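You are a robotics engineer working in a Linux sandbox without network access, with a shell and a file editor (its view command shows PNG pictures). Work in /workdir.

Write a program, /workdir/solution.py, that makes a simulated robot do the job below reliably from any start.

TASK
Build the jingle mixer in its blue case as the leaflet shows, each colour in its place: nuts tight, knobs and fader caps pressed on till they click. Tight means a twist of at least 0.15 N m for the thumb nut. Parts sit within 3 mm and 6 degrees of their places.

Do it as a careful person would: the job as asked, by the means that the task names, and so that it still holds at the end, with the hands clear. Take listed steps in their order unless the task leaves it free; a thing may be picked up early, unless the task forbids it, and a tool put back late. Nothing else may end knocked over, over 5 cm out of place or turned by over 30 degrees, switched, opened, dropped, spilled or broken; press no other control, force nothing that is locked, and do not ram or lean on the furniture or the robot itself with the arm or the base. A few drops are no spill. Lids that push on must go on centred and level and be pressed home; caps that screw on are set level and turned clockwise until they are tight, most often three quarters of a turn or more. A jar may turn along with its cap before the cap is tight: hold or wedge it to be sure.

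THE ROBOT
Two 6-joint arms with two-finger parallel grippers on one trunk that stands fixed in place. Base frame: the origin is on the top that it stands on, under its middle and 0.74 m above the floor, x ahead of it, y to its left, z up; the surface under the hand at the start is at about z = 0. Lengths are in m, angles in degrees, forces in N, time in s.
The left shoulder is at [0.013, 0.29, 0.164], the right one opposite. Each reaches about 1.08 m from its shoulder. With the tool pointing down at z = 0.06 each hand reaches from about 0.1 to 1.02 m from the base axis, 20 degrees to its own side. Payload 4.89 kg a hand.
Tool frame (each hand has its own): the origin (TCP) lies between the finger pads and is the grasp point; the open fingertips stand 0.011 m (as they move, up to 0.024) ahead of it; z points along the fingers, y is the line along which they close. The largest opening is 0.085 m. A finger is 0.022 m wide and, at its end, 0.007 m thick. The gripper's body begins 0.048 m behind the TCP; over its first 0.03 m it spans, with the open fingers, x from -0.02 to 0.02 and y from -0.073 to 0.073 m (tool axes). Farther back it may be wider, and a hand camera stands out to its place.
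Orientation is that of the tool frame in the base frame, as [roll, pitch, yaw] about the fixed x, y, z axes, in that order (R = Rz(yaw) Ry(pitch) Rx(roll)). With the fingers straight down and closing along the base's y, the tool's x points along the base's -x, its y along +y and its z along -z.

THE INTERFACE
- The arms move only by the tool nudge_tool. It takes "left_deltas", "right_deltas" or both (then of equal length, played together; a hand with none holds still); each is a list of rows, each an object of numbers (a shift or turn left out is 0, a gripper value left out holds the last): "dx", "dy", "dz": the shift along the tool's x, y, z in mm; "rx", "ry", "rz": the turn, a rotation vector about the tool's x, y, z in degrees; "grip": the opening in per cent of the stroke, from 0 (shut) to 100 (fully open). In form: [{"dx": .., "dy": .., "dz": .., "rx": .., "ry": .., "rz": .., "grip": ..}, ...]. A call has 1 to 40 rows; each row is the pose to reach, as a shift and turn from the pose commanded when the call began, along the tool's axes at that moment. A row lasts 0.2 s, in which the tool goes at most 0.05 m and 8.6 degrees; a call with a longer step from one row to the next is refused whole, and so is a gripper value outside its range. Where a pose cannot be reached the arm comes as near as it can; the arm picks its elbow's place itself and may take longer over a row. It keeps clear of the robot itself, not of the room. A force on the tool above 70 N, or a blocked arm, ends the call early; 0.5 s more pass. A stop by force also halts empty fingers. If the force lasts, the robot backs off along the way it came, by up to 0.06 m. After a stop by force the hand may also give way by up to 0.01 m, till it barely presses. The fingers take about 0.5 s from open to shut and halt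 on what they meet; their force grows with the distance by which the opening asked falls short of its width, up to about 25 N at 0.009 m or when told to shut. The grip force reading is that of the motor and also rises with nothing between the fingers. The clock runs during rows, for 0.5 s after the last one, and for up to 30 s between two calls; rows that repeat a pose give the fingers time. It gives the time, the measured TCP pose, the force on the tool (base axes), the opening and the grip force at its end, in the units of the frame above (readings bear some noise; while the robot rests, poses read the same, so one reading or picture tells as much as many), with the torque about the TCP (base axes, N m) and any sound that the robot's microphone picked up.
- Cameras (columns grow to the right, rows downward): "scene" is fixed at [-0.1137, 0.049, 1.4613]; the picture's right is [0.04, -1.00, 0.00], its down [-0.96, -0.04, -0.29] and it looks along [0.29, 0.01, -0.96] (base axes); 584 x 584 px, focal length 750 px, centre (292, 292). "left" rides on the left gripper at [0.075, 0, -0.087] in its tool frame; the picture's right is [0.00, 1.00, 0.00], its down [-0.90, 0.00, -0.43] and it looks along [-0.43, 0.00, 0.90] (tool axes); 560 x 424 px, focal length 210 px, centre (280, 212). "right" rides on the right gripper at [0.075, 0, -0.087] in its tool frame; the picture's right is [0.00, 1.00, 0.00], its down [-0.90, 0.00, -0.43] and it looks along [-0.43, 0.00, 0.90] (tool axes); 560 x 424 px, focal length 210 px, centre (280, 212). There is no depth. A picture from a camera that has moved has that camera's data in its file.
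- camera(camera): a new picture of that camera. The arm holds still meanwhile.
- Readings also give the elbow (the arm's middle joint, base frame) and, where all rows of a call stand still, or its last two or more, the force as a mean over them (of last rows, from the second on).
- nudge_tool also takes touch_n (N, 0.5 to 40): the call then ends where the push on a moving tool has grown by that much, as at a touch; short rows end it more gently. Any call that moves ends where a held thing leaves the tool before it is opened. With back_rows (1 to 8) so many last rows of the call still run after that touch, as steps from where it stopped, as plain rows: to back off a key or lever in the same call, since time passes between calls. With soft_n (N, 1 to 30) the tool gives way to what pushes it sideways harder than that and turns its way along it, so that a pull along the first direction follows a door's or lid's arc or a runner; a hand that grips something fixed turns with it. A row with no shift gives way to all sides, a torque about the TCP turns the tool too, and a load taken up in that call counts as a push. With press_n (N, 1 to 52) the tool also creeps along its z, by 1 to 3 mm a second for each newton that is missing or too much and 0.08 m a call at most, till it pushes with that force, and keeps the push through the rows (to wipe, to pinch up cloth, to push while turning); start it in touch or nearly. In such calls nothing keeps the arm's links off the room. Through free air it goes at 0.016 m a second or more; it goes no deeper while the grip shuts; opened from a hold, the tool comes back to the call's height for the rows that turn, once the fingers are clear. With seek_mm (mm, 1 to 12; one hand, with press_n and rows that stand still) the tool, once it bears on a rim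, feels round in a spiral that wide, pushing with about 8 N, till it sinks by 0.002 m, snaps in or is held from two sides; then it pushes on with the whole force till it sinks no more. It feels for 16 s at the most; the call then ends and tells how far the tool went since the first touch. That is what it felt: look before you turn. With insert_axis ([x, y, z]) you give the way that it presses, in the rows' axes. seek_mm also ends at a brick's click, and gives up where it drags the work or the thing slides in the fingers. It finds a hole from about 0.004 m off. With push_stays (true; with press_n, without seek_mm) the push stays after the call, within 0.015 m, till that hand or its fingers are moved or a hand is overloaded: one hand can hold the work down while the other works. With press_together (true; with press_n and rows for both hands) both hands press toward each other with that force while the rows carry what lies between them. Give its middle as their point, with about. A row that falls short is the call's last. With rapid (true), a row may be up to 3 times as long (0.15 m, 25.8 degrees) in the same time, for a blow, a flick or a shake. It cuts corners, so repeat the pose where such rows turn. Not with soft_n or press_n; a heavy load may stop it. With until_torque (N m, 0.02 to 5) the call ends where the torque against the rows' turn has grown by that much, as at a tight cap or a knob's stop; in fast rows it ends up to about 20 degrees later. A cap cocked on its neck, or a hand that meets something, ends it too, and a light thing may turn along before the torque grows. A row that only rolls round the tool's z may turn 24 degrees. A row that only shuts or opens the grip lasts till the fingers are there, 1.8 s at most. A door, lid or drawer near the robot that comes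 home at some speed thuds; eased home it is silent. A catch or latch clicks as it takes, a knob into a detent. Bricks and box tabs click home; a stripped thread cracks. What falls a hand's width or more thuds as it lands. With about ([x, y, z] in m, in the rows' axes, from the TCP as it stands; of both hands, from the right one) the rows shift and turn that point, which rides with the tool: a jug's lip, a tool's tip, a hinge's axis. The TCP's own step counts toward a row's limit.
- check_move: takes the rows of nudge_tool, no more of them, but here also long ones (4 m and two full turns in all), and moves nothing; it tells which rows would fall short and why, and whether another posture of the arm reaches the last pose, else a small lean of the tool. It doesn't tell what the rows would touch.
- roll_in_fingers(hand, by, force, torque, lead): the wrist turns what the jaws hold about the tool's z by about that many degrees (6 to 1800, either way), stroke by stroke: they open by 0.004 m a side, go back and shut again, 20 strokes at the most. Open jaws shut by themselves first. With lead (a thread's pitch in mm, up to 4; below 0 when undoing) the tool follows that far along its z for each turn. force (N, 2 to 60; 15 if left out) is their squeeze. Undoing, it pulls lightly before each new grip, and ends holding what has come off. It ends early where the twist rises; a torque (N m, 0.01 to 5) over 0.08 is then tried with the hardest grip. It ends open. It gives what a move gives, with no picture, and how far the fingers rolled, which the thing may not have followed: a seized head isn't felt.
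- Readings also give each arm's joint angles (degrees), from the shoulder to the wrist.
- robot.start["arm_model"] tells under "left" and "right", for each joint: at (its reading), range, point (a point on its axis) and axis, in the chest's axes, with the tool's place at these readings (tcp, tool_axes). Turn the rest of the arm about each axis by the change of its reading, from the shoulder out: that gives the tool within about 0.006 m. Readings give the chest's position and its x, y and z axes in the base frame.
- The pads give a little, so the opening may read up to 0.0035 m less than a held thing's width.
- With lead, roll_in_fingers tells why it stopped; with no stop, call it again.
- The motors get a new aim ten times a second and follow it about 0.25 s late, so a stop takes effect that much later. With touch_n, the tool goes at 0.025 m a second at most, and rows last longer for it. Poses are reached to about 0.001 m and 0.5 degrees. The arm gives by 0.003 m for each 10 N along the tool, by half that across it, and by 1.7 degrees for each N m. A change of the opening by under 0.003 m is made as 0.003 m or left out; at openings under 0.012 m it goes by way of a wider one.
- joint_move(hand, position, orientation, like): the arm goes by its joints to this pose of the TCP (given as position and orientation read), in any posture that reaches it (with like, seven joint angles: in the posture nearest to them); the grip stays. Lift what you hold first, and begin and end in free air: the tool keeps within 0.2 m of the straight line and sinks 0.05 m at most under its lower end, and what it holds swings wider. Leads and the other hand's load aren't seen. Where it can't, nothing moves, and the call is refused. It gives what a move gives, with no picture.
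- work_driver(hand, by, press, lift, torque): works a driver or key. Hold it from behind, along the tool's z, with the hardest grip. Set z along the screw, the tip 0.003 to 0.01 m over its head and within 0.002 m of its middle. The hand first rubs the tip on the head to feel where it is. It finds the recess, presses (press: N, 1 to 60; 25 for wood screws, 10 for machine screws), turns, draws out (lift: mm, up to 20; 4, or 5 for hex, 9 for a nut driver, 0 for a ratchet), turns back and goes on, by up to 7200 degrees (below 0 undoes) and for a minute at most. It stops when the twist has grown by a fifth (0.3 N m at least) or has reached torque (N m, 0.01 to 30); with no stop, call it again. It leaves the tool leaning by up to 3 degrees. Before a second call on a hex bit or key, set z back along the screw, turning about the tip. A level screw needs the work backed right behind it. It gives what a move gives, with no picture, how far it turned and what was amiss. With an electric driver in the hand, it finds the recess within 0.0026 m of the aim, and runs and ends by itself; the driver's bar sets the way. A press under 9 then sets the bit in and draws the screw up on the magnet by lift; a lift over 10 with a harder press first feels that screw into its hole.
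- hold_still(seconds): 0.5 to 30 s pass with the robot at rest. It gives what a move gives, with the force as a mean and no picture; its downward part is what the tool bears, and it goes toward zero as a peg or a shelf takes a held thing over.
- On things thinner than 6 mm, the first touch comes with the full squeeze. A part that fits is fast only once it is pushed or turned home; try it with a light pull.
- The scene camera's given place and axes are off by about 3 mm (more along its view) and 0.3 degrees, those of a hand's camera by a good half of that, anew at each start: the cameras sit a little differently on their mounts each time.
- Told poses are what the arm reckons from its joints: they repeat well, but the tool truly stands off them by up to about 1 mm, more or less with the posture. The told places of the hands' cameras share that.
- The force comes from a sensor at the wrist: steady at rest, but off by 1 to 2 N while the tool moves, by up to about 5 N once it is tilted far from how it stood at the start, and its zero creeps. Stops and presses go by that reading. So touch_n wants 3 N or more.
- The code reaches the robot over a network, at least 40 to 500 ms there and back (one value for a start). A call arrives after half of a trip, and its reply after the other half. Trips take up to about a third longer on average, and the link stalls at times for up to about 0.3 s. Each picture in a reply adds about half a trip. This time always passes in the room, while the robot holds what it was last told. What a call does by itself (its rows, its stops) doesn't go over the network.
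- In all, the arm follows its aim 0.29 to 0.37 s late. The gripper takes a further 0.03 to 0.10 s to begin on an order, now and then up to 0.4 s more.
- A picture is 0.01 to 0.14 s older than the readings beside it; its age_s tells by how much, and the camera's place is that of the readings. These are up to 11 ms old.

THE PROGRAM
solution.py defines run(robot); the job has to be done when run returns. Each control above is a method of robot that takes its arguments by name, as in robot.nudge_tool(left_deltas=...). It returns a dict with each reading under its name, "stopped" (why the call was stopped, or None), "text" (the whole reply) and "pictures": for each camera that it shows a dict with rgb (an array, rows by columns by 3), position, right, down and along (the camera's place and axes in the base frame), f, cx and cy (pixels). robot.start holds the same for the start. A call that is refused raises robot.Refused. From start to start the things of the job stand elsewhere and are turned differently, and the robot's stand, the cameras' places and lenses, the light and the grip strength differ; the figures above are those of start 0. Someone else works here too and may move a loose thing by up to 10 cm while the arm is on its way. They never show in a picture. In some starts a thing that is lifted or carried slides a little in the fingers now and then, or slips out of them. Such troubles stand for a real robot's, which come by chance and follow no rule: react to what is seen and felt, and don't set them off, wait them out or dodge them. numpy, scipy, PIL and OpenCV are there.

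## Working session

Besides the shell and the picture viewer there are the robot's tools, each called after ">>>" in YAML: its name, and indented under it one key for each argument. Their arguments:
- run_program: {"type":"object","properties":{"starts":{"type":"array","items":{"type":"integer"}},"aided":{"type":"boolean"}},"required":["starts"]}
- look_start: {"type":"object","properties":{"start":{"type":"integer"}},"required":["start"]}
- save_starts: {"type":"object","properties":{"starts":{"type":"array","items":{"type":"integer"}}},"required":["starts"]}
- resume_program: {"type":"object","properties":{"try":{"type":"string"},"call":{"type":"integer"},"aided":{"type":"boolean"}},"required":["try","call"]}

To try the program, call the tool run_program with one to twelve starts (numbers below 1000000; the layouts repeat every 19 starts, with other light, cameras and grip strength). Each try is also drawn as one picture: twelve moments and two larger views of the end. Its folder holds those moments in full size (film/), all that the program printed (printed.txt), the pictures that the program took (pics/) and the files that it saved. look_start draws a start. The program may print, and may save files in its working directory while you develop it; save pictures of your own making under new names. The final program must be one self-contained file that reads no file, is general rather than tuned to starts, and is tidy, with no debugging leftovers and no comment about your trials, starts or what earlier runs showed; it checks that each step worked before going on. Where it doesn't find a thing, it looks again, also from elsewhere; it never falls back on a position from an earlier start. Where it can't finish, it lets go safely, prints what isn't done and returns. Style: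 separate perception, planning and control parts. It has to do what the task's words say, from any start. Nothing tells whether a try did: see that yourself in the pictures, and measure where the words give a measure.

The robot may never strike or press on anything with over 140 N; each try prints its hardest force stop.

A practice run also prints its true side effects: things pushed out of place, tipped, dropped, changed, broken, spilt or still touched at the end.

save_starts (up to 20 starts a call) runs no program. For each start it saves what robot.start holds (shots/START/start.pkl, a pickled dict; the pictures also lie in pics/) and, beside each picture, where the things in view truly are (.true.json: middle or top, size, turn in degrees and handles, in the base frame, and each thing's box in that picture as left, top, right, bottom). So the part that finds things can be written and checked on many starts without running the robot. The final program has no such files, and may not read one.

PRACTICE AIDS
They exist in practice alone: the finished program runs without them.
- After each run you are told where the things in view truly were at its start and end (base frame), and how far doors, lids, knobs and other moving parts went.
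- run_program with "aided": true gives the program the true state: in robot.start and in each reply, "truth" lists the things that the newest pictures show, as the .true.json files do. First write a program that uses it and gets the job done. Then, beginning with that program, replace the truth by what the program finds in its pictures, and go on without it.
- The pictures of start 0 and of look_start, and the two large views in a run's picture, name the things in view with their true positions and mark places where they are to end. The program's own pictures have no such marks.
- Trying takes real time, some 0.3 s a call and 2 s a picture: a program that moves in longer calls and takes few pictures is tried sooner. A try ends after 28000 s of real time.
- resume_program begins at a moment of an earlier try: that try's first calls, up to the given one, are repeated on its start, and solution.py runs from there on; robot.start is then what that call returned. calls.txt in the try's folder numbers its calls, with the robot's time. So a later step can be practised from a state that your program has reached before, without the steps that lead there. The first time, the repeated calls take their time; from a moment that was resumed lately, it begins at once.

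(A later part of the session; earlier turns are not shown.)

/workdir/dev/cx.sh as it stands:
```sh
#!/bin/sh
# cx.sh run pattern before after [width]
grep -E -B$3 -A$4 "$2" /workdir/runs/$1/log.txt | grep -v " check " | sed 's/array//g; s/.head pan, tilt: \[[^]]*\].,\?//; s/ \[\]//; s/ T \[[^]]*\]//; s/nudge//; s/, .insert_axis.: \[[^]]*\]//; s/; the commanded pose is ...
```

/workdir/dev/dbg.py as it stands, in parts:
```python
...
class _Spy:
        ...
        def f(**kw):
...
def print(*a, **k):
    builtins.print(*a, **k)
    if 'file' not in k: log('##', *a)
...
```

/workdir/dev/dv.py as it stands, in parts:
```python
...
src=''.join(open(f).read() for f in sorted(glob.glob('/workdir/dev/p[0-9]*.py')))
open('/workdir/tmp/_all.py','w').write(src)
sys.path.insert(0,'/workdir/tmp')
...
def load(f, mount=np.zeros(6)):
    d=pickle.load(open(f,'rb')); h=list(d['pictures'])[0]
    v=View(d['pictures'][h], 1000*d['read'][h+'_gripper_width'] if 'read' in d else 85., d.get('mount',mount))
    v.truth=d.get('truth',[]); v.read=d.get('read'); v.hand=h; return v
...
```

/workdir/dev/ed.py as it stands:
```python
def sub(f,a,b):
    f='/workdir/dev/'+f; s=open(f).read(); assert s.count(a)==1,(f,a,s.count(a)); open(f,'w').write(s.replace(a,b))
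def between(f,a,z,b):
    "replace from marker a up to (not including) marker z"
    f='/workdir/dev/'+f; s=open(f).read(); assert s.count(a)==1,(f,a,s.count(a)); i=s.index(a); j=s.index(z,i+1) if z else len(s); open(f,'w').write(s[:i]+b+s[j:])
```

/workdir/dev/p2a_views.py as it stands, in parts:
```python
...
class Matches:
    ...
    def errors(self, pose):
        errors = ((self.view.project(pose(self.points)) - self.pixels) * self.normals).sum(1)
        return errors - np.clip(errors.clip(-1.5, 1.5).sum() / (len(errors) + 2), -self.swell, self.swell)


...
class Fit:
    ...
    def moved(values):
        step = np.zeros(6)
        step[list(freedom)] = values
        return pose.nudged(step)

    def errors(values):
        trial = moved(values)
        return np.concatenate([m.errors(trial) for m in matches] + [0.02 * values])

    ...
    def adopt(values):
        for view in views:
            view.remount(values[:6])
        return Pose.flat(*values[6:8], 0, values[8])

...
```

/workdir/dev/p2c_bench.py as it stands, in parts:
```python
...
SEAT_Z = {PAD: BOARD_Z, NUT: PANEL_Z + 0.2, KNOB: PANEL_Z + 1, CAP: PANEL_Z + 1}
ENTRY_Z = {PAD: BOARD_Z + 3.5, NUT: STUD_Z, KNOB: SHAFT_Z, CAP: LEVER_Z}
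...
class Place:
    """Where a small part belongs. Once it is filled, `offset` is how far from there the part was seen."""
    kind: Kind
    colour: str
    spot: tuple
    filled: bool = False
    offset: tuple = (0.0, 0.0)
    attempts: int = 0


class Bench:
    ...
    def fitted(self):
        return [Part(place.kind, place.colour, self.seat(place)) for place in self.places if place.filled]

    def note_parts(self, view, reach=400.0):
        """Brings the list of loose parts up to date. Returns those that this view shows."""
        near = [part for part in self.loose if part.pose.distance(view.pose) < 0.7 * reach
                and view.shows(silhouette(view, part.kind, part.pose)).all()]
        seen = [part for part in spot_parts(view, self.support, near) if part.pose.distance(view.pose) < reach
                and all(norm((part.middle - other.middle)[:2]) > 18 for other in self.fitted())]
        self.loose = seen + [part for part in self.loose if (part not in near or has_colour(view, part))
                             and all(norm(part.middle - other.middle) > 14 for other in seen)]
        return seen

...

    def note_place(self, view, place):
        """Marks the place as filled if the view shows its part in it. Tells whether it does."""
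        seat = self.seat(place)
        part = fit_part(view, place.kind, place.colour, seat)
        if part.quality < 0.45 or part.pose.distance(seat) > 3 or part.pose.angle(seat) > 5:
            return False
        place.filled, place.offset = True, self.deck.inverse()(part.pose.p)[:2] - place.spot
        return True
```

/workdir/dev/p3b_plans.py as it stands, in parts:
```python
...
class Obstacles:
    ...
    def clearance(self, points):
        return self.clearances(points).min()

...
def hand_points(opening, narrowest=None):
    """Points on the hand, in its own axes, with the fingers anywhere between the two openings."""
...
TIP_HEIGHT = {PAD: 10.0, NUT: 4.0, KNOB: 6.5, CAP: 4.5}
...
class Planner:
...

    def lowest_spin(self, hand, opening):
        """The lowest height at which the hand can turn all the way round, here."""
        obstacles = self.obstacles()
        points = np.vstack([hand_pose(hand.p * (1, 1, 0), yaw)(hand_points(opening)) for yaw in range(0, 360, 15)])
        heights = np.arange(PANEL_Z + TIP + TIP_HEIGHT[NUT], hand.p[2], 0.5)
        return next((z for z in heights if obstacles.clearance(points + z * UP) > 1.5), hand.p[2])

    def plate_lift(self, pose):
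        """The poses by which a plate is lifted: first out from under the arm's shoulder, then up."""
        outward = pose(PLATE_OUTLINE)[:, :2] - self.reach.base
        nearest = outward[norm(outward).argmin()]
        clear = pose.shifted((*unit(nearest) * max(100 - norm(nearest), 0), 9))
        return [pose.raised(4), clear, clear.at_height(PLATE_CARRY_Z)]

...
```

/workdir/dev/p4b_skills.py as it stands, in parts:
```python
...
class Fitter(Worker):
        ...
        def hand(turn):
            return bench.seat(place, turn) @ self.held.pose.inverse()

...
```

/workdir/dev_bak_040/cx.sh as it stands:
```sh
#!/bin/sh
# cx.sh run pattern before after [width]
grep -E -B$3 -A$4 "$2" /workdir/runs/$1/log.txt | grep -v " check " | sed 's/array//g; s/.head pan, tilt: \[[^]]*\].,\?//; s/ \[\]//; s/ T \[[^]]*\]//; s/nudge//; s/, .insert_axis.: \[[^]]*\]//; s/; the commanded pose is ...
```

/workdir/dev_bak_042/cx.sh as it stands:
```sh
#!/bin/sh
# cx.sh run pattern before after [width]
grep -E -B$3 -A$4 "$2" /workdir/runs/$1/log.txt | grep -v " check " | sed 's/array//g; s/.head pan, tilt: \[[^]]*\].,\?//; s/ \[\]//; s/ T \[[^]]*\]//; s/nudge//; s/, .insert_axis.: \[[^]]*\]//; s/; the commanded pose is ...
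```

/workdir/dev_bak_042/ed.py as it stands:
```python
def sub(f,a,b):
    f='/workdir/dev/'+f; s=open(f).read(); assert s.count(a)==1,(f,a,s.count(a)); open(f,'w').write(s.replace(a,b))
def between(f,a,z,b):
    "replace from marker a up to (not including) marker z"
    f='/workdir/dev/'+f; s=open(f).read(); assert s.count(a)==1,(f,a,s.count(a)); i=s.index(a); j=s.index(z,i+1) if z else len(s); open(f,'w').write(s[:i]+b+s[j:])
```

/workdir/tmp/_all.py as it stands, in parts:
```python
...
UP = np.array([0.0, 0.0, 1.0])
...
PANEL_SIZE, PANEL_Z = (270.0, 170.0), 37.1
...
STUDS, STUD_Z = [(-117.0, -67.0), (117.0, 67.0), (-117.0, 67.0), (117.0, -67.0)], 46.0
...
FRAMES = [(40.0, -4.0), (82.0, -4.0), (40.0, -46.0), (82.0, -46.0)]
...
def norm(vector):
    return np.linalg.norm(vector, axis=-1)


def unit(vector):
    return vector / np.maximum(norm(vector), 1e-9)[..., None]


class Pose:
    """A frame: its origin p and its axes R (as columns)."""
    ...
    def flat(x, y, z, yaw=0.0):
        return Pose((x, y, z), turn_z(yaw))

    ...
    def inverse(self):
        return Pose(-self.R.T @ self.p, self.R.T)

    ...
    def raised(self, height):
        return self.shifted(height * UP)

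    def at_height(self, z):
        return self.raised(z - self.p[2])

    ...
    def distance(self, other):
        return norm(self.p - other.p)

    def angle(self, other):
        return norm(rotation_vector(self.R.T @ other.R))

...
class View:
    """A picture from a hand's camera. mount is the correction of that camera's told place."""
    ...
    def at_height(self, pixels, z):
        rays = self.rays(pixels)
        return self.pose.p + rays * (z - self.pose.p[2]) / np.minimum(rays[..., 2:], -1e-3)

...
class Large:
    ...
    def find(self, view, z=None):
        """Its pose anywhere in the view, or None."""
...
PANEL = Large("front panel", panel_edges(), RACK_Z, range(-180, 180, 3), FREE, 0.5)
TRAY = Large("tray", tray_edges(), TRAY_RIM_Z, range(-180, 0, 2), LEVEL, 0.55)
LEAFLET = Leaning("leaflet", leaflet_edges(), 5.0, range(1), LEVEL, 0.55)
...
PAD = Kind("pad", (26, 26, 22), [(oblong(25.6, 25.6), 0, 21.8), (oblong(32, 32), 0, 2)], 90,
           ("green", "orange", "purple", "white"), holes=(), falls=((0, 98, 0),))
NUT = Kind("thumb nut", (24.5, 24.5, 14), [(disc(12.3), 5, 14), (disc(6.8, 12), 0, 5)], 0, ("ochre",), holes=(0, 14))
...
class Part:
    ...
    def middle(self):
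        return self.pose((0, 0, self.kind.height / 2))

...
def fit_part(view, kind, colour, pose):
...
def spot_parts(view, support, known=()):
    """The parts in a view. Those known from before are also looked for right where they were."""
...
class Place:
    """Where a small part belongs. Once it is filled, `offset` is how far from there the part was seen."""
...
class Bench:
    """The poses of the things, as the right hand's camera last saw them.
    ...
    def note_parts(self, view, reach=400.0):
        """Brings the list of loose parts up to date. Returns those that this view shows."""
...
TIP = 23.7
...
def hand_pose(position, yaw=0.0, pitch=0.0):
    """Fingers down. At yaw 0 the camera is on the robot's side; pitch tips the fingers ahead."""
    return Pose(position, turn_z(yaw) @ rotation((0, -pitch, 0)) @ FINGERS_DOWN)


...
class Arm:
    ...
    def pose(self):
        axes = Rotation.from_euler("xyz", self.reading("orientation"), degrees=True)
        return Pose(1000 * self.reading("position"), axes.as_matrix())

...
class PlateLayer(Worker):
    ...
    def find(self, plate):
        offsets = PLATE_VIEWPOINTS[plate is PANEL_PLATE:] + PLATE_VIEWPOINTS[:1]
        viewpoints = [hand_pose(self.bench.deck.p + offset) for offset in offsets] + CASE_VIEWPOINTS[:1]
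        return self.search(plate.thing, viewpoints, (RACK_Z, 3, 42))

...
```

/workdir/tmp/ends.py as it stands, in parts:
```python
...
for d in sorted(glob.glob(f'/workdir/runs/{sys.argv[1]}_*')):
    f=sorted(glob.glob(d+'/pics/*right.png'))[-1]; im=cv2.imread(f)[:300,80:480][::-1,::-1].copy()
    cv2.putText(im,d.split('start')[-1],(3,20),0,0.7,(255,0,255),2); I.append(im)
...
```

```bash
cd /workdir && cat dev/p2a_views.py; cat runs/042_start152/pics/566_right.json | head -40
```

```text
# ======================================================================================
# Perception: pictures and edge fitting
# ======================================================================================

# The lower edge of the gripper in its own camera's picture (one half, as columns from the side
# and rows from the bottom), at three openings.
GRIPPER_OUTLINES = {
    0.0: [(72, 0), (190, 130), (215, 144), (245, 146), (255, 152), (262, 183), (269, 193),
          (280, 193), (280, 165), (280, 115), (280, 72), (280, 72)],
    42.0: [(23, 0), (135, 130), (160, 141), (190, 143), (205, 150), (222, 182), (231, 191),
           (244, 191), (247, 165), (238, 115), (230, 72), (280, 72)],
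    85.0: [(-12, 0), (70, 108), (95, 117), (125, 122), (150, 135), (172, 168), (188, 181),
           (204, 181), (208, 155), (186, 95), (190, 72), (280, 72)],
}
LUMA = np.array([0.3, 0.59, 0.11])
FLAT, LEVEL, FREE = (0, 1, 5), (0, 1, 2, 5), (0, 1, 2, 3, 4, 5)


def gripper_mask(shape, opening):
    """The pixels that the gripper covers, with a margin."""
    openings = sorted(GRIPPER_OUTLINES)
    outlines = np.array([GRIPPER_OUTLINES[o] for o in openings], float)
    outline = np.apply_along_axis(lambda values: np.interp(opening, openings, values), 0, outlines)
    mask = np.zeros(shape, np.uint8)
    cv2.fillPoly(mask, [np.vstack([outline, [(280, 0)]]).round().astype(np.int32)], 1)
    mask = cv2.dilate(mask | mask[:, ::-1], cv2.getStructuringElement(cv2.MORPH_ELLIPSE, (9, 9)))
    return mask[::-1] > 0


class View:
    """A picture from a hand's camera. mount is the correction of that camera's told place."""

    def __init__(self, picture, opening, mount):
        self.rgb = np.asarray(picture["rgb"], np.float32)
        axes = np.array([picture["right"], picture["down"], picture["along"]], float).T
        self.told = Pose(1000 * np.array(picture["position"]), Rotation.from_matrix(axes).as_matrix())
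        self.focal = picture["f"]
        self.middle = np.array([picture["cx"], picture["cy"]]) - 0.5
        self.free = ~gripper_mask(self.rgb.shape[:2], opening)
        self.free[:3] = self.free[-3:] = self.free[:, :3] = self.free[:, -3:] = False
        self.pose = self.told
        self.remount(mount)

    def remount(self, mount):
        self.pose = self.told @ Pose(mount[:3], rotation(mount[3:]))

    def within(self, frame):
        """The same view, told in the axes of the given frame."""
        view = copy.copy(self)
        view.pose = frame.inverse() @ self.pose
        return view

    def project(self, points):
        local = (np.asarray(points, float) - self.pose.p) @ self.pose.R
        return self.middle + self.focal * local[..., :2] / np.maximum(local[..., 2:], 1.0)

    def rays(self, pixels):
        flat = (np.asarray(pixels, float) - self.middle) / self.focal
        return np.concatenate([flat, np.ones_like(flat[..., :1])], -1) @ self.pose.R.T

    def at_height(self, pixels, z):
        rays = self.rays(pixels)
        return self.pose.p + rays * (z - self.pose.p[2]) / np.minimum(rays[..., 2:], -1e-3)

    def shows(self, pixels):
        rows, columns = self.free.shape
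        index = np.round(pixels).astype(int)
        return self.free[index[..., 1].clip(0, rows - 1), index[..., 0].clip(0, columns - 1)]

    def colours(self, pixels):
        pixels = np.asarray(pixels, float)
        where = [pixels[..., 1], pixels[..., 0]]
        return np.stack([map_coordinates(self.rgb[..., k], where, order=1, mode="nearest")
                         for k in range(3)], -1)

    def resample(self, points):
        """The picture at a grid of points in space, and which of them it shows."""
        pixels = self.project(points).astype(np.float32)
        return cv2.remap(self.rgb, pixels, None, cv2.INTER_LINEAR), self.shows(pixels)


def plane_grid(pose, half_x, half_y, pitch):
    """Points in the xy plane of a frame: x grows with the column and y with the row."""
    x, y = np.meshgrid(np.arange(-half_x, half_x, pitch), np.arange(-half_y, half_y, pitch))
    return pose(np.stack([x, y, 0 * x], -1))


class Edges:
    """Samples of a thing's edges. Along `across`, the mix of colour channels `channel` falls.

    `side` is 1 for an edge that is clean only when seen over the surface behind it, -1 for one that
    is clean only from the front, and 0 for any. Blur makes a small bright or dark shape look larger or
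    smaller all round; `swell` is how many pixels of that are put up with."""
    swell = 0.0

    def __init__(self, points, along, across, channel, side=0):
        self.points, self.along, self.across = (np.array(a, float) for a in (points, along, across))
        self.channel = np.broadcast_to(np.array(channel, float), self.points.shape)
        self.side = np.broadcast_to(side, len(self.points))

    def seen_from(self, eye):
        return self.side * ((self.points - eye) * self.across).sum(1) >= 0

    def profiles(self, colours, samples):
        return (colours * self.channel[samples, None]).sum(2)

    def tolerance(self, view, pose):
        """How many pixels an edge may be off. Rounded corners show more from near by."""
        return max(0.7, (0.5 + 0.5 * view.focal / view.pose.distance(pose)) * bool(self.swell))

    @staticmethod
    def join(groups):
        names = ("points", "along", "across", "channel", "side")
        return Edges(*(np.concatenate([getattr(group, name) for group in groups]) for name in names))

    @staticmethod
    def rectangle(centre, size, z, channel, side=0, pitch=4.0):
        points, across = [], []
        for axis, sign in itertools.product((0, 1), (-1, 1)):
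            reach = size[1 - axis] / 2 - 2
            for offset in np.linspace(-reach, reach, max(2, round(size[1 - axis] / pitch))):
                point = np.array([*centre, z], float)
                point[axis] += sign * size[axis] / 2
                point[1 - axis] += offset
                points.append(point)
                across.append(sign * np.eye(3)[axis])
        return Edges(points, np.cross(UP, across), across, channel, side)

    @staticmethod
    def circle(centre, radius, z, channel, side=0, count=12):
        angles = np.arange(count) * 2 * np.pi / count
        across = np.stack([np.cos(angles), np.sin(angles), 0 * angles], 1)
        return Edges(np.array([*centre, z]) + radius * across, np.cross(UP, across), across, channel, side)


@dataclass
class Matches:
    """Edge samples that were found in one view: where, and across which direction."""
    view: View
    points: np.ndarray
    pixels: np.ndarray
    normals: np.ndarray
    expected: int
    swell: float

    def errors(self, pose):
        errors = ((self.view.project(pose(self.points)) - self.pixels) * self.normals).sum(1)
        return errors - np.clip(errors.clip(-1.5, 1.5).sum() / (len(errors) + 2), -self.swell, self.swell)


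def steepest(steps, offsets):
    """For each row of steps: the offset of its peak, the peak, and whether it is a true peak."""
    k = steps.argmax(1).clip(1, steps.shape[1] - 2)
    before, peak, after = (steps[np.arange(len(k)), k + i] for i in (-1, 0, 1))
    fraction = 0.5 * (before - after) / np.minimum(before - 2 * peak + after, -1e-9)
    where = offsets[k] + (offsets[1] - offsets[0]) * fraction.clip(-1, 1)
    return where, peak, (peak >= before) & (peak >= after)


def match_edges(view, edges, pose, reach, least_step=7.0):
    """Looks for each edge sample within `reach` pixels of where the pose puts it."""
    points, along, across = pose(edges.points), edges.along @ pose.R.T, edges.across @ pose.R.T
    pixels = view.project(points)
    tangents = unit(view.project(points + 0.1 * along) - pixels)
    normals = tangents[:, ::-1] * (1, -1)
    normals *= np.sign(((view.project(points + 0.1 * across) - pixels) * normals).sum(1))[:, None]
    usable = view.shows(pixels) & edges.seen_from(pose.inverse()(view.pose.p))
    pixels, normals = pixels[usable], normals[usable]
    offsets = np.arange(-reach - 1.5, reach + 1.6, 0.5)
    profile = edges.profiles(view.colours(pixels[:, None] + offsets[:, None] * normals[:, None]), usable)
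    where, step, is_peak = steepest(profile[:, :-4] - profile[:, 4:], offsets[2:-2])
    pixels = pixels + where[:, None] * normals
    found = is_peak & (step > least_step) & view.shows(pixels)
    return Matches(view, edges.points[usable][found], pixels[found], normals[found], usable.sum(), edges.swell)


@dataclass
class Fit:
    """A fitted pose, the share of the edges in view that bear it out, and their number."""
    pose: Pose
    share: float
    count: int


def solve_pose(matches, pose, freedom, scale):
    def moved(values):
        step = np.zeros(6)
        step[list(freedom)] = values
        return pose.nudged(step)

    def errors(values):
        trial = moved(values)
        return np.concatenate([m.errors(trial) for m in matches] + [0.02 * values])

    return moved(least_squares(errors, np.zeros(len(freedom)), loss="cauchy", f_scale=scale, max_nfev=12).x)


def fit_edges(views, edges, pose, freedom, reaches=(6, 4, 2.5, 1.5)):
    matches = []
    for reach in reaches:
        matches = [match_edges(view, edges, pose, reach) for view in views]
        pose = solve_pose(matches, pose, freedom, reach / 4)
    count = int(sum((abs(m.errors(pose)) < edges.tolerance(m.view, pose)).sum() for m in matches))
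    return Fit(pose, count / max(sum(m.expected for m in matches), 1), count)


def search_edges(view, edges, plane, yaws, pitch=2.5, half=400.0):
    """For each yaw, the best score and pose of an edge model whose first edge lies in the plane."""
    grid = plane_grid(plane, half, half, pitch)
    image, shown = view.resample(grid)
    channel, height = edges.channel[0], edges.points[0, 2]
    plain = cv2.GaussianBlur(image @ channel.astype(np.float32), (0, 0), 0.8)
    slope = cv2.Sobel(plain, -1, 1, 0, scale=-0.125) + 1j * cv2.Sobel(plain, -1, 0, 1, scale=-0.125)
    slope *= cv2.erode(shown.astype(np.uint8), np.ones((5, 5))) / (abs(slope) + 4)
    frequency = fft.fftfreq(len(slope)).astype(np.float32) ** 2
    spectrum = fft.fft2(slope) * np.exp(-28 * (frequency + frequency[:, None]))
    level = abs(edges.points[:, 2] - height) < 4
    signs = np.sign(edges.channel[level] @ channel)
    peaks = []
    for yaw in yaws:
        cells = np.round(edges.points[level] @ turn_z(yaw).T / pitch).astype(int)
        across = edges.across[level] @ turn_z(yaw).T
        template = np.zeros(slope.shape, np.complex64)
        np.add.at(template, (cells[:, 1], cells[:, 0]), signs * (across[:, 0] + 1j * across[:, 1]))
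        score = fft.ifft2(spectrum * np.conj(fft.fft2(template))).real
        peak = np.unravel_index(score.argmax(), score.shape)
        peaks.append((score[peak], Pose(grid[peak], plane.R) @ Pose.flat(0, 0, -height, yaw)))
    return peaks


def distinct_best(peaks, wanted):
    poses = []
    for _, pose in sorted(peaks, key=lambda peak: -peak[0]):
        if len(poses) < wanted and all(pose.distance(p) > 15 or pose.angle(p) > 10 for p in poses):
            poses.append(pose)
    return poses


def calibrate_mount(views, edges, pose):
    """The camera's true place on its hand, from views from several sides of one thing on the table."""
    spread = np.array([1.5, 1.5, 2.5, 0.2, 0.2, 0.2])
    values = np.r_[np.zeros(6), pose.p[:2], pose.yaw]

    def adopt(values):
        for view in views:
            view.remount(values[:6])
        return Pose.flat(*values[6:8], 0, values[8])

    def errors(values, matches, scale):
        trial = adopt(values)
        misses = np.concatenate([m.errors(trial) for m in matches])
        return np.r_[misses / (1 + (misses / scale) ** 2) ** 0.25, values[:6] / spread]

    for reach in (10, 7, 4, 2, 1.5):
        pose = adopt(values)
        matches = [match_edges(view, edges, pose, reach) for view in views]
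        values = least_squares(errors, values, args=(matches, reach / 4)).x
    return values[:6], adopt(values)


# ======================================================================================
# Perception: the large things
# ======================================================================================

def case_edges():
    """The origin lies on the table, under the case's middle."""
    blue = (-1, 0, 1)
    return Edges.join([Edges.rectangle((0, 0), CASE_SIZE, RIM_Z, blue, side=1),
                       Edges.rectangle((0, 0), CASE_SIZE, 0, blue, side=-1, pitch=12)])


def board_edges(in_case):
    """The origin lies in the middle of the board's upper face."""
    green, bright = np.array([0.0, 1.0, -0.3]), np.array([1.0, 0.0, 0.0])
    blocks = [(METER, (45.2, 19), 17.3), (np.mean(FRAMES, 0), (80.2, 80.2), 4.2)]
    return Edges.join(
        [Edges.rectangle((0, 0), BOARD_SIZE, 0, green if in_case else (-1, 1, 0), pitch=6)]
        + [Edges.rectangle(frame, (33.3, 33.3), z, green, side, pitch=8 if in_case else 4)
           for frame in FRAMES for z, side in ((3.3, -1), (0, 1))]
        + [Edges.rectangle(centre, size, z, -green, side)
           for centre, size, height in blocks for z, side in ((height, 1), (0, -1))]
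        + [Edges.rectangle(shaft, (15.9, 15.9), 9.4, bright) for shaft in SHAFTS]
        + [Edges.rectangle((u, SLOT_V), (11.7, 51.6), 8.6, bright) for u in COLUMNS])


def panel_edges():
    """The origin lies in the middle of the plate's upper face."""
    pale = np.array([0.0, 0.3, 0.7])
    return Edges.join(
        [Edges.rectangle((0, 0), PANEL_SIZE, 0, pale, pitch=6)]
        + [Edges.circle(stud, 3.5, 0, -pale, count=8) for stud in STUDS]
        + [Edges.circle(shaft, 4.2, 0, -pale, count=8) for shaft in SHAFTS]
        + [Edges.rectangle((u, SLOT_V), (6.4, 43.4), 0, -pale) for u in COLUMNS]
        + [Edges.rectangle(frame, (29.5, 29.5), 0, -pale) for frame in FRAMES]
        + [Edges.rectangle(METER, (48.5, 22.5), 0, -pale)]
        + [Edges.rectangle((u, 0), HANDLE_SIZE[:2], HANDLE_SIZE[2], -pale, side=1) for u in (-HANDLE_U, HANDLE_U)])


def tray_edges():
    """The tray of small parts. The origin lies on the table, under its middle."""
    return Edges.rectangle((0, 0), TRAY_SIZE, TRAY_RIM_Z, (-1, 0, 1), pitch=3)


def leaflet_edges():
    """The sheet and its plan. The origin is the middle of the lower edge, and y runs up the sheet."""
    pale = np.array([0.0, 0.0, 1.0])
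    plan = Edges.join(
        [Edges.rectangle((0, 0), PANEL_SIZE, 0, -pale, pitch=10), Edges.rectangle(METER, (48.5, 22.5), 0, -pale)]
        + [Edges.circle(stud, 12.5, 0, -pale) for stud in STUDS]
        + [Edges.circle(shaft, 10, 0, -pale) for shaft in SHAFTS]
        + [Edges.rectangle((u, 0), HANDLE_SIZE[:2], 0, -pale) for u in (-HANDLE_U, HANDLE_U)])
    plan.points = on_plan(plan.points)
    return Edges.join([Edges.rectangle((0, LEAFLET_SIZE[1] / 2), LEAFLET_SIZE, 0, pale, pitch=8), plan])


def on_plan(points):
    """Where the leaflet's FROM ABOVE plan draws these points of the panel."""
    return np.asarray(points, float) * PLAN_SCALE + PLAN_MIDDLE


@dataclass(eq=False)
class Large:
    """A large thing: its edges, the height at which to search for it and how it may lie."""
    name: str
    edges: Edges
    search_z: float
    yaws: range
    freedom: tuple
    least_share: float

    def track(self, view, pose, freedom=None):
        """Its pose near a known one, or None."""
        fit = fit_edges([view], self.edges, pose, freedom or self.freedom)
        return fit.pose if self.trusts(fit) else None

    def refine(self, view, pose):
        """Its pose where it lies flat and is partly hidden, or None. A few edges only bear the known pose out."""
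        fit = fit_edges([view], self.edges, pose, FLAT, (5, 3, 2, 1.5))
        if fit.share < 0.3 or fit.count < 25 or fit.pose.distance(pose) > 5:
            return None
        return fit.pose if fit.count > 55 else pose

    def find(self, view, z=None):
        """Its pose anywhere in the view, or None."""
        planes = self.planes(view, z or self.search_z)
        peaks = [peak for plane in planes for peak in search_edges(view, self.edges, plane, self.yaws)]
        fits = [fit_edges([view], self.edges, guess, self.freedom, (7, 5, 4, 2.5, 1.5))
                for guess in distinct_best(peaks, 4)]
        fits = [fit for fit in fits if self.trusts(fit) and self.looks_right(view, fit.pose)]
        return max(fits, key=lambda fit: fit.count).pose if fits else None

    def planes(self, view, z):
        return [Pose(view.at_height(view.middle - (0, 60), z))]

    def trusts(self, fit):
        return fit.share > self.least_share and fit.count > 90

    def looks_right(self, view, pose):
        return True


class BlueCase(Large):
    """The case has the tray's length, and is told from it by its blue rim."""

    def looks_right(self, view, pose):
        pixels = view.project(pose(self.edges.points - 4 * self.edges.across))
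        red, _, blue = np.median(view.colours(pixels[view.shows(pixels)]), 0)
        return blue > 1.28 * red and abs(pose.p[2]) < 12


class Leaning(Large):
    """A sheet that stands on the table and leans back from the robot."""

    def planes(self, view, z):
        return [Pose.flat(view.pose.p[0] + ahead, view.pose.p[1], z, yaw) @ LEAFLET_LEAN
                for ahead in range(100, 380, 14) for yaw in range(-110, -69, 10)]


CASE = BlueCase("case", case_edges(), RIM_Z, range(-180, 0, 2), LEVEL, 0.6)
BOARD = Large("circuit board", board_edges(False), RACK_Z, range(-180, 180, 3), FREE, 0.5)
LAID_BOARD = replace(BOARD, edges=board_edges(True))
PANEL = Large("front panel", panel_edges(), RACK_Z, range(-180, 180, 3), FREE, 0.5)
TRAY = Large("tray", tray_edges(), TRAY_RIM_Z, range(-180, 0, 2), LEVEL, 0.55)
LEAFLET = Leaning("leaflet", leaflet_edges(), 5.0, range(1), LEVEL, 0.55)


{"position": [0.2704, -0.129, 0.1601], "right": [-0.3933, 0.9194, -0.002], "down": [0.828, 0.3552, 0.4339], "along": [0.3997, 0.169, -0.901], "f": 209.8, "cx": 280.0, "cy": 212.0, "age_s": 0.016}
```

```bash
cd /workdir && grep -h "lowest_spin" runs/044*/log.txt | sed 's/array//g' | cut -c1-260; dev/cx.sh 044_start158 '^##' 14 3
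```

```text
  > lowest_spin (64.8, '[203.8 175.7  71. ] yaw 105.2 lean [ 0.1 -0.1]', [])
  > lowest_spin (64.8, '[338.  -57.3  70.4] yaw 30.4 lean [-0.  0.]', [])
  > lowest_spin (64.8, '[336.5 175.7  70.3] yaw 45.5 lean [0.3 0. ]', [])
  > lowest_spin (69.8, '[202.7 -58.3  70.4] yaw 30.4 lean [0.2 0.3]', [('blue', 'fader cap', ([ 199., -137.,   12.]), 0, 0.97), ('blue', 'knob', ([124., -96.,  10.]), 0, 1.0)])
  > lowest_spin (64.8, '[202.8 226.   70. ] yaw 105.6 lean [-0.1  0.2]', [])
  > lowest_spin (64.8, '[337.4  -6.8  70.1] yaw 30.2 lean [-0.2 -0.1]', [('red', 'knob', ([ 264., -101.,   14.]), 0, 0.97)])
  > lowest_spin (64.8, '[335.9 226.6  70.5] yaw 45.1 lean [0.3 0. ]', [])
  > lowest_spin (69.8, '[202.7  -7.5  70.8] yaw 45.4 lean [ 0.1 -0.2]', [('red', 'knob', ([ 265., -101.,   14.]), 0, 1.0), ('blue', 'fader cap', ([103., -42.,   8.]), 0, 0.85)])
  > lowest_spin (64.8, '[153.4 177.3  70.2] yaw 105.1 lean [-0.  -0.2]', [])
  > lowest_spin (64.8, '[287.8 -57.3  70.3] yaw 29.8 lean [-0.1  0.3]', [('red', 'knob', ([ 218., -141.,   14.]), 0, 1.0)])
  > lowest_spin (64.8, '[287.5 176.5  70.8] yaw 45.1 lean [-0.1  0.1]', [])
  > lowest_spin (69.8, '[152.6 -58.8  71.2] yaw 44.8 lean [-0.1  0.2]', [('red', 'knob', ([ 218., -141.,   14.]), 0, 1.0)])
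  > lowest_spin (64.8, '[252.6 226.1  70. ] yaw 104.9 lean [-0.2 -0.1]', [])
  > lowest_spin (64.8, '[387.4  -6.8  70.5] yaw 30.2 lean [ 0.3 -0.3]', [('red', 'knob', ([ 334., -102.,   14.]), 0, 1.0)])
  > lowest_spin (64.8, '[385.9 226.3  70.4] yaw 45.3 lean [0.1 0.1]', [])
  > lowest_spin (69.8, '[252.2  -7.8  70.7] yaw 30.1 lean [-0.1 -0.2]', [('red', 'knob', ([ 334., -103.,   14.]), 0, 1.0), ('blue', 'fader cap', ([191., -95.,   8.]), 0, 0.95)])
422 t918/1342 r {'press_n': 25} [231. 136.8 68.1] yaw 90.1 lean [0.2 0. ] F [-3.0, -6.1, 24.2] w 19.4 39.5 ['heard: snap']
423 t920/1345 r [231. 136.8 68.1] yaw 90.1 lean [0.2 0. ] F [0.0, -0.4, 0.0] w 27.4 0.0 
424 t922/1347 r [230.7 136.6 104.7] yaw 90.1 lean [ 0. -0.3] F [-0.2, -0.3, -0.8] w 27.4 0.0 
425 camera right
 > note_deck (True, '[220.9 57.2 0. ] yaw -90.23')
 > note_place (True, (([ 0.32, -0.35, 0. ]), 0.0, 1.0, [('red knob', [0.231, 0.138], -16.0, 0, [0.038, 0.057])]))
427 t927/1351 r [ 387.9 -154.9 72.3] yaw 0.3 lean [0.1 0.2] F [0.0, -0.1, -0.4] w 45.2 0.0 
428 camera right
 > note_parts (1, 5)
 > approach ('blue', 'knob', '[ 386.5 -155. 0. ] yaw 0.00', 0.88, True, [('blue knob', [0.387, -0.154], -137.0, 0, [0.0, 0.019])])
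430 t930/1354 r [ 386.5 -154.8 48.7] yaw -0.2 lean [0.1 0.2] F [0.0, -0.2, 0.2] w 33.8 0.0 
431 t932/1357 r {'touch_n': 4.5} [ 386.2 -155.1 34.8] yaw -0.2 lean [0.1 0.2] F [0.6, -0.2, -0.7] w 33.8 0.1 ['stop 4 (right hand): TOUCH']
## Setback: the fingers met something beside the knob.
432 t934/1358 r [ 386.1 -155. 35. ] yaw -0.2 lean [0.1 0.2] F [-0.2, -0.5, -0.1] w 42.2 0.2 
433 t936/1359 r [ 386.4 -154.8 115.7] yaw -0.2 lean [0.1 0.2] F [-0.2, -0.2, -0.5] w 42.2 0.1 
--
563 t1146/1613 r [167.3 61.1 91.8] yaw 179.6 lean [0. 0.2] F [-0.2, -0.4, 0.0] w 14.1 38.9 
564 camera right
 > held_shift ('fader cap', ([-0.16, 0. , 28.4 ]), -0.4,)
 > note_deck (True, '[221.2 57. 0. ] yaw -90.34')
565 t1148/1615 r [168.2 61. 82. ] yaw 179.6 lean [0. 0.2] F [-0.3, -0.9, 0.2] w 14.1 39.1 
566 t1150/1617 r [169.6 61.1 81.5] yaw 179.6 lean [0. 0.2] F [-0.2, -0.1, 0.0] w 14.1 39.0 
567 t1152/1623 r {'touch_n': 4.5} [169.4 61.6 67.6] yaw 179.6 lean [0. 0.2] F [-0.3, -0.3, 1.1] w 14.1 38.7 ['stop 10 (right hand): TOUCH']
 > offer (39.2, ([0.27, 0.51, 1.1 ]))
568 t1154/1628 r {'press_n': 10} [169. 61.9 66.4] yaw 179.6 lean [0. 0.] F [-3.5, -1.4, 10.9] w 14.1 38.6 ['heard: snap']
569 t1156/1632 r [169.1 61.9 66.4] yaw 179.6 lean [-0.1 0. ] F [-0.4, -0.2, 0.0] w 22.0 0.0 
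570 t1158/1633 r [168.9 60.9 111.5] yaw 179.6 lean [-0.1 0. ] F [0.1, 0.0, -0.4] w 22.0 0.0 
571 camera right
 > note_deck (True, '[221.3 57. 0. ] yaw -90.23')
 > note_place (True, (([0.09, 0.22, 0. ]), 0.7, 0.86,))
## The mixer is built.
572 t1160/1636 r [168.9 61. 111.4] yaw 179.6 lean [ 0.4 -0.2] F [-0.4, -0.1, -0.8] w 30.0 0.2 
573 t1162/1637 r [169.1 61.1 114.4] yaw 179.6 lean [ 0.4 -0.2] F [-0.3, -0.2, -0.8] w 30.0 0.1 
574 t1164/1638 r [169. 60.8 200.5] yaw 179.6 lean [ 0.4 -0.2] F [-0.1, -0.2, -1.1] w 30.0 0.1 
```

```bash
cd /workdir && cat dev/p[0-9]*.py > tmp/_all.py && cat > tmp/t60.py <<'E'
import json,glob,sys
exec(open('/workdir/tmp/_all.py').read())
np.set_printoptions(suppress=True,precision=1,legacy='1.25')
d='/workdir/runs/042_start152/pics/'
def V(n,op):
    p=json.load(open(d+f'{n:03d}_right.json')); p['rgb']=cv2.imread(d+f'{n:03d}_right.png')[...,::-1]
    return View(p,op,np.zeros(6))
b=Bench(); b.top=PANEL; b.deck=Pose.flat(269,109,0,-90)
b.leaflet=LEAFLET.find(V(24,85)); print(b.leaflet.p)
b.tray=TRAY.find(V(370,85)).at_height(0)
b.places=[Place(PAD,c,s,True) for c,s in zip(("green","orange","purple","white"),FRAMES)]+[Place(NUT,'ochre',s,i<3) for i,s in enumerate(STUDS)]
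ns=[int(f[-13:-10]) for f in sorted(glob.glob(d+'*right.png'))]
for n in ns:
    if 470<=n<=566:
        v=V(n,85 if n<501 else 45)
        s=b.note_parts(v)
        print(n,v.pose.p,[(p.colour,p.kind.name,p.middle.round(0).tolist(),p.toppled,round(p.quality,2)) for p in b.loose if p.kind in (NUT,PAD) or norm(p.middle[:2]-(203,-8))<90])
E
python tmp/t60.py
```

```text
[472.4  26.2   1.9]
470 [157.7 -25.6 256.1] [('ochre', 'thumb nut', [207.0, 264.0, 7.0], 0, 1.0)]
473 [208.4 194.1 155.2] [('ochre', 'thumb nut', [207.0, 264.0, 7.0], 0, 1.0)]
476 [ 283.  -160.2  286.1] [('ochre', 'thumb nut', [207.0, 264.0, 7.0], 0, 1.0)]
479 [ 163.2 -120.7  276.5] [('ochre', 'thumb nut', [207.0, 264.0, 7.0], 0, 1.0)]
482 [ 138.3 -165.9  277. ] [('ochre', 'thumb nut', [207.0, 264.0, 7.0], 0, 1.0)]
485 [ 363.3 -291.5  286.2] [('ochre', 'thumb nut', [207.0, 264.0, 7.0], 0, 1.0)]
488 [  86.1 -185.3  286.5] [('white', 'pad', [211.0, 9.0, 48.0], 0, 1.0), ('ochre', 'thumb nut', [207.0, 264.0, 7.0], 0, 1.0)]
492 [ 259.8 -337.8  255.7] [('white', 'pad', [211.0, 9.0, 48.0], 0, 1.0), ('ochre', 'thumb nut', [207.0, 264.0, 7.0], 0, 1.0)]
498 [158.8 -25.  255.8] [('white', 'pad', [211.0, 9.0, 48.0], 0, 1.0)]
501 [171.8  74.8 200.4] [('white', 'pad', [211.0, 9.0, 48.0], 0, 1.0)]
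514 [ 264.1 -100.3  167.6] [('ochre', 'thumb nut', [307.0, -95.0, 16.0], 1, 0.75), ('white', 'pad', [211.0, 9.0, 48.0], 0, 1.0)]
524 [231.8 108.4 235.4] [('ochre', 'thumb nut', [307.0, -87.0, 16.0], 1, 0.88), ('ochre', 'thumb nut', [353.0, 247.0, 7.0], 0, 0.68), ('white', 'pad', [211.0, 9.0, 48.0], 0, 1.0)]
527 [232.  -92.6 167.1] [('ochre', 'thumb nut', [307.0, -95.0, 16.0], 1, 0.74), ('ochre', 'thumb nut', [353.0, 247.0, 7.0], 0, 0.68), ('white', 'pad', [211.0, 9.0, 48.0], 0, 1.0)]
536 [232.8 107.8 236.7] [('ochre', 'thumb nut', [307.0, -87.0, 16.0], 1, 0.87), ('ochre', 'thumb nut', [353.0, 247.0, 7.0], 0, 0.68), ('white', 'pad', [211.0, 9.0, 48.0], 0, 1.0)]
539 [232.1 -93.1 168. ] [('ochre', 'thumb nut', [306.0, -95.0, 16.0], 1, 0.76), ('ochre', 'thumb nut', [353.0, 247.0, 7.0], 0, 0.68), ('white', 'pad', [211.0, 9.0, 48.0], 0, 1.0)]
553 [263.6 -99.7 167.2] [('ochre', 'thumb nut', [320.0, -97.0, 16.0], 1, 0.83), ('ochre', 'thumb nut', [353.0, 247.0, 7.0], 0, 0.68), ('white', 'pad', [211.0, 9.0, 48.0], 0, 1.0)]
566 [ 270.4 -129.   160.1] [('ochre', 'thumb nut', [338.0, -100.0, 11.0], 0, 1.0), ('ochre', 'thumb nut', [353.0, 247.0, 7.0], 0, 0.68), ('white', 'pad', [211.0, 9.0, 48.0], 0, 1.0)]
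```

```bash
cd /workdir && cat dev/x_drop.py; cat > dev/e_.py <<'E'
from ed import *
sub('p2a_views.py','''    def shows(self, pixels):
''','''    def sight_gap(self, seen, point):
        """How far the line of sight to what is seen passes by the point."""
        return norm(np.cross(unit(seen - self.pose.p), point - self.pose.p))

    def shows(self, pixels):
''')
sub('p2a_views.py','''        trial = moved(values)
        return np.concatenate([m.errors(trial) for m in matches] + [0.02 * values])''','''        guess = moved(values)
        return np.concatenate([m.errors(guess) for m in matches] + [0.02 * values])''')
sub('p2a_views.py','''        trial = adopt(values)
        misses = np.concatenate([m.errors(trial) for m in matches])''','''        guess = adopt(values)
        misses = np.concatenate([m.errors(guess) for m in matches])''')
sub('p2c_bench.py','''    def note_parts(self, view, reach=400.0):''','''    def may_be_fast(self, view, part):
        """Whether a part that was seen may be a fitted one, or one that has got on its stud, shaft or lever."""
        return any(view.sight_gap(part.middle, self.seat(place)((0, 0, place.kind.height / 2))) < 8
                   for place in self.places if place.filled or (place.begun and place.kind is not PAD))

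    def note_parts(self, view, reach=400.0):''')
sub('p2c_bench.py','''        seen = [part for part in spot_parts(view, self.support, near) if part.pose.distance(view.pose) < reach
                and all(norm((part.middle - other.middle)[:2]) > 18 for other in self.fitted())]
''','''        seen = [part for part in spot_parts(view, self.support, near)
                if part.pose.distance(view.pose) < reach and not self.may_be_fast(view, part)]
''')
sub('p2c_bench.py','''    """Where a small part belongs. Once it is filled, `offset` is how far from there the part was seen."""
    kind: Kind
    colour: str
    spot: tuple
''','''    """Where a small part belongs. It is `begun` once a part has been lowered on it.

    Once it is filled, `offset` is how far from there the part was seen."""
    kind: Kind
    colour: str
    spot: tuple
    begun: bool = False
''')
between('p2c_bench.py','    def note_place(self, view, place):',None,'''    def part_at(self, view, place, height=0.0):
        """The place's part, if the view shows it this high over its seat; else None."""
        seat = self.seat(place).raised(height)
        part = fit_part(view, place.kind, place.colour, seat)
        return part if part.quality > 0.45 and part.pose.distance(seat) < 3 and part.pose.angle(seat) < 5 else None

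    def is_entered(self, view, place):
        """Whether the view shows the place's part on its stud, shaft or lever, be it home or not."""
        heights = np.linspace(0, ENTRY_Z[place.kind] - SEAT_Z[place.kind], 4)
        return any(self.part_at(view, place, height) for height in heights)

    def note_place(self, view, place):
        """Marks the place as filled if the view shows its part in it. Tells whether it does."""
        part = self.part_at(view, place)
        if part:
            place.filled, place.offset = True, self.deck.inverse()(part.pose.p)[:2] - place.spot
        return place.filled


''')
between('p3b_plans.py','    def lowest_spin(','    def plate_lift','''    def lowest_spin(self, hand, opening):
        """The lowest height at which the hand can turn all the way round here, yet with a hold on a seated nut."""
        obstacles = self.obstacles()
        points = np.vstack([hand_pose(hand.p * (1, 1, 0), yaw)(hand_points(opening)) for yaw in range(0, 360, 15)])
        heights = PANEL_Z + TIP + np.arange(TIP_HEIGHT[NUT], NUT.height - 4.5, 0.5)
        return next((z for z in heights if obstacles.clearance(points + z * UP) > 1.5), heights[-1])

''')
E
cd dev && python e_.py; grep -c "" p*.py | head -0; grep -h -A24 "lowest_spin (69.8" ../runs/044_start160/log.txt | grep -v check | sed 's/lean \[[^]]*\] //; s/nudge//' | cut -c1-170
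```

```text
_fit = Fitter.fit; _done = set()
def _dropping(f, place):
    arm = f.arm
    if place.kind not in _done and place.colour != 'white':
        _done.add(place.kind); rng = np.random.default_rng(_N[0])
        f.pick(place.kind, place.colour); p = arm.pose.p
        for x in (0, 40, -40):
            if f.travel(hand_pose((min(p[0], f.bench.leaflet.p[0]-60)+x, p[1], 85), rng.uniform(-30, 60), rng.choice([-60, 50]))): break
        arm.grip(60); f.held = None; arm.rig.robot.hold_still(seconds=2)
        f.travel(hand_pose((p[0], p[1], 150))); arm.look()
        print('DROP', place.kind.name, p.round(), [(t['name'], t['centre'], t['tilt']) for t in arm.rig.robot.truth if t['tilt'] > 20 and 'leaflet' not in t['name']])
    return _fit(f, place)
Fitter.fit = _dropping
_pick = Fitter.pick
def _picking(f, kind, colour):
    r = _pick(f, kind, colour)
    if not r: print('  regrasp', kind.name, f.grasp.rest_pitch)
    return r
Fitter.pick = _picking
  > lowest_spin (69.8, '[252.2  -7.8  70.7] yaw 30.1 lean [-0.1 -0.2]', [('red', 'knob', array([ 334., -103.,   14.]), 0, 1.0), ('blue', 'fader cap', array([191., -95.,  
326 t684/1035 r   [252.1  -7.8  70.7] yaw 30.0 F [0.3, 0.1, 2.1] T [0.01, 0.01, -0.02] w 24.3 14.7 
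327 t686/1040 r  {'until_torque': 0.11} [251.5  -8.4  70.2] yaw -107.4 F [-0.5, -1.3, 7.4] T [0.01, 0.08, -0.01] w 24.3 14.1 
328 t692/1046 r   [251.7  -7.9  68.5] yaw -156.8 F [0.3, 0.0, 2.0] T [0.01, 0.04, -0.02] w 24.7 18.2 
329 t695/1054 r  {'until_torque': 0.11} [251.8  -7.7  67.4] yaw -107.3 F [0.6, -0.4, 1.5] T [0.03, 0.05, 0.0] w 24.7 18.8 
330 t700/1059 r   [251.9  -7.8  71. ] yaw -157.1 F [0.4, 0.1, 1.7] T [-0.02, 0.03, 0.02] w 24.7 16.2 
331 t704/1067 r  {'until_torque': 0.11} [251.9  -7.8  70. ] yaw -106.8 F [0.8, 0.4, 1.3] T [-0.03, 0.1, 0.01] w 24.7 16.4 
332 t709/1073 r   [252.1  -7.8  70.3] yaw -157.2 F [0.5, -0.4, 1.6] T [0.06, 0.06, 0.0] w 24.3 13.9 
333 t713/1082 r  {'until_torque': 0.11} [252.   -7.8  69.5] yaw -106.8 F [0.5, 0.0, 1.6] T [0.02, 0.05, 0.01] w 24.3 13.6 
334 t718/1087 r   [251.9  -7.9  70.7] yaw -157.2 F [0.6, -0.2, 1.5] T [0.03, 0.09, -0.01] w 24.7 18.2 
335 t722/1095 r  {'until_torque': 0.11} [251.8  -7.9  69.7] yaw -107.0 F [0.2, -0.2, 1.8] T [0.01, -0.02, 0.02] w 24.7 18.1 
336 t727/1101 r   [251.9  -7.9  71. ] yaw -156.9 F [0.1, -0.1, 1.6] T [0.01, -0.01, -0.01] w 24.7 16.3 
337 t730/1107 r  {'until_torque': 0.11} [251.7  -7.8  70.1] yaw -106.9 F [0.6, -0.1, 1.3] T [0.0, 0.03, 0.01] w 24.7 14.6 
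338 t736/1114 r   [251.8  -8.   70.6] yaw -157.1 F [0.6, -0.2, 1.8] T [0.0, 0.07, -0.04] w 23.9 14.3 
339 t741/1133 r  {'until_torque': 0.11} [251.6  -7.9  69.7] yaw -106.8 F [0.0, -0.1, 2.2] T [0.0, 0.02, -0.01] w 23.9 13.7 
340 t746/1139 r   [251.7  -7.9  70.5] yaw -157.0 F [0.3, -0.1, 1.6] T [0.02, 0.05, -0.01] w 24.7 14.5 
341 t749/1145 r  {'until_torque': 0.11} [251.5  -8.   69.9] yaw 14.8 F [0.5, 0.3, 0.7] T [0.0, 0.05, -0.14] w 24.3 14.0 ['stop 11 (right hand): the torque grew by the amo
342 t751/1149 r   [251.6  -8.   70.3] yaw 15.5 F [0.2, -1.4, 1.3] T [0.1, 0.07, -0.03] w 24.3 22.7 
343 t752/1152 r  {'until_torque': 0.18} [251.7  -7.9  70.4] yaw 10.9 F [0.5, 0.1, 1.4] T [-0.01, 0.09, -0.18] w 23.9 23.0 ['stop 3 (right hand): the torque grew by the am
344 t754/1156 r   [251.7  -7.9  70.4] yaw -18.6 F [0.4, 0.1, 1.6] T [-0.02, 0.05, 0.02] w 24.3 23.3 
345 t756/1158 r   [251.7  -8.   70.3] yaw -18.7 F [0.4, -0.1, 1.6] T [0.03, 0.05, 0.0] w 32.7 0.1 
346 t757/1159 r   [251.6  -7.9 115. ] yaw -18.7 F [0.5, 0.1, 1.0] T [0.01, 0.06, -0.01] w 32.7 0.0 
347 camera right
  > note_deck (True, '[317.6 108.4   0. ] yaw -90.04 tilt 0.00')
  > note_place (True, (array([0.17, 0.28, 0.  ]), 0.0, 0.93, [('thumb nut', [0.252, -0.008], 112.0, 0, [0.037, 0.051])]))
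```

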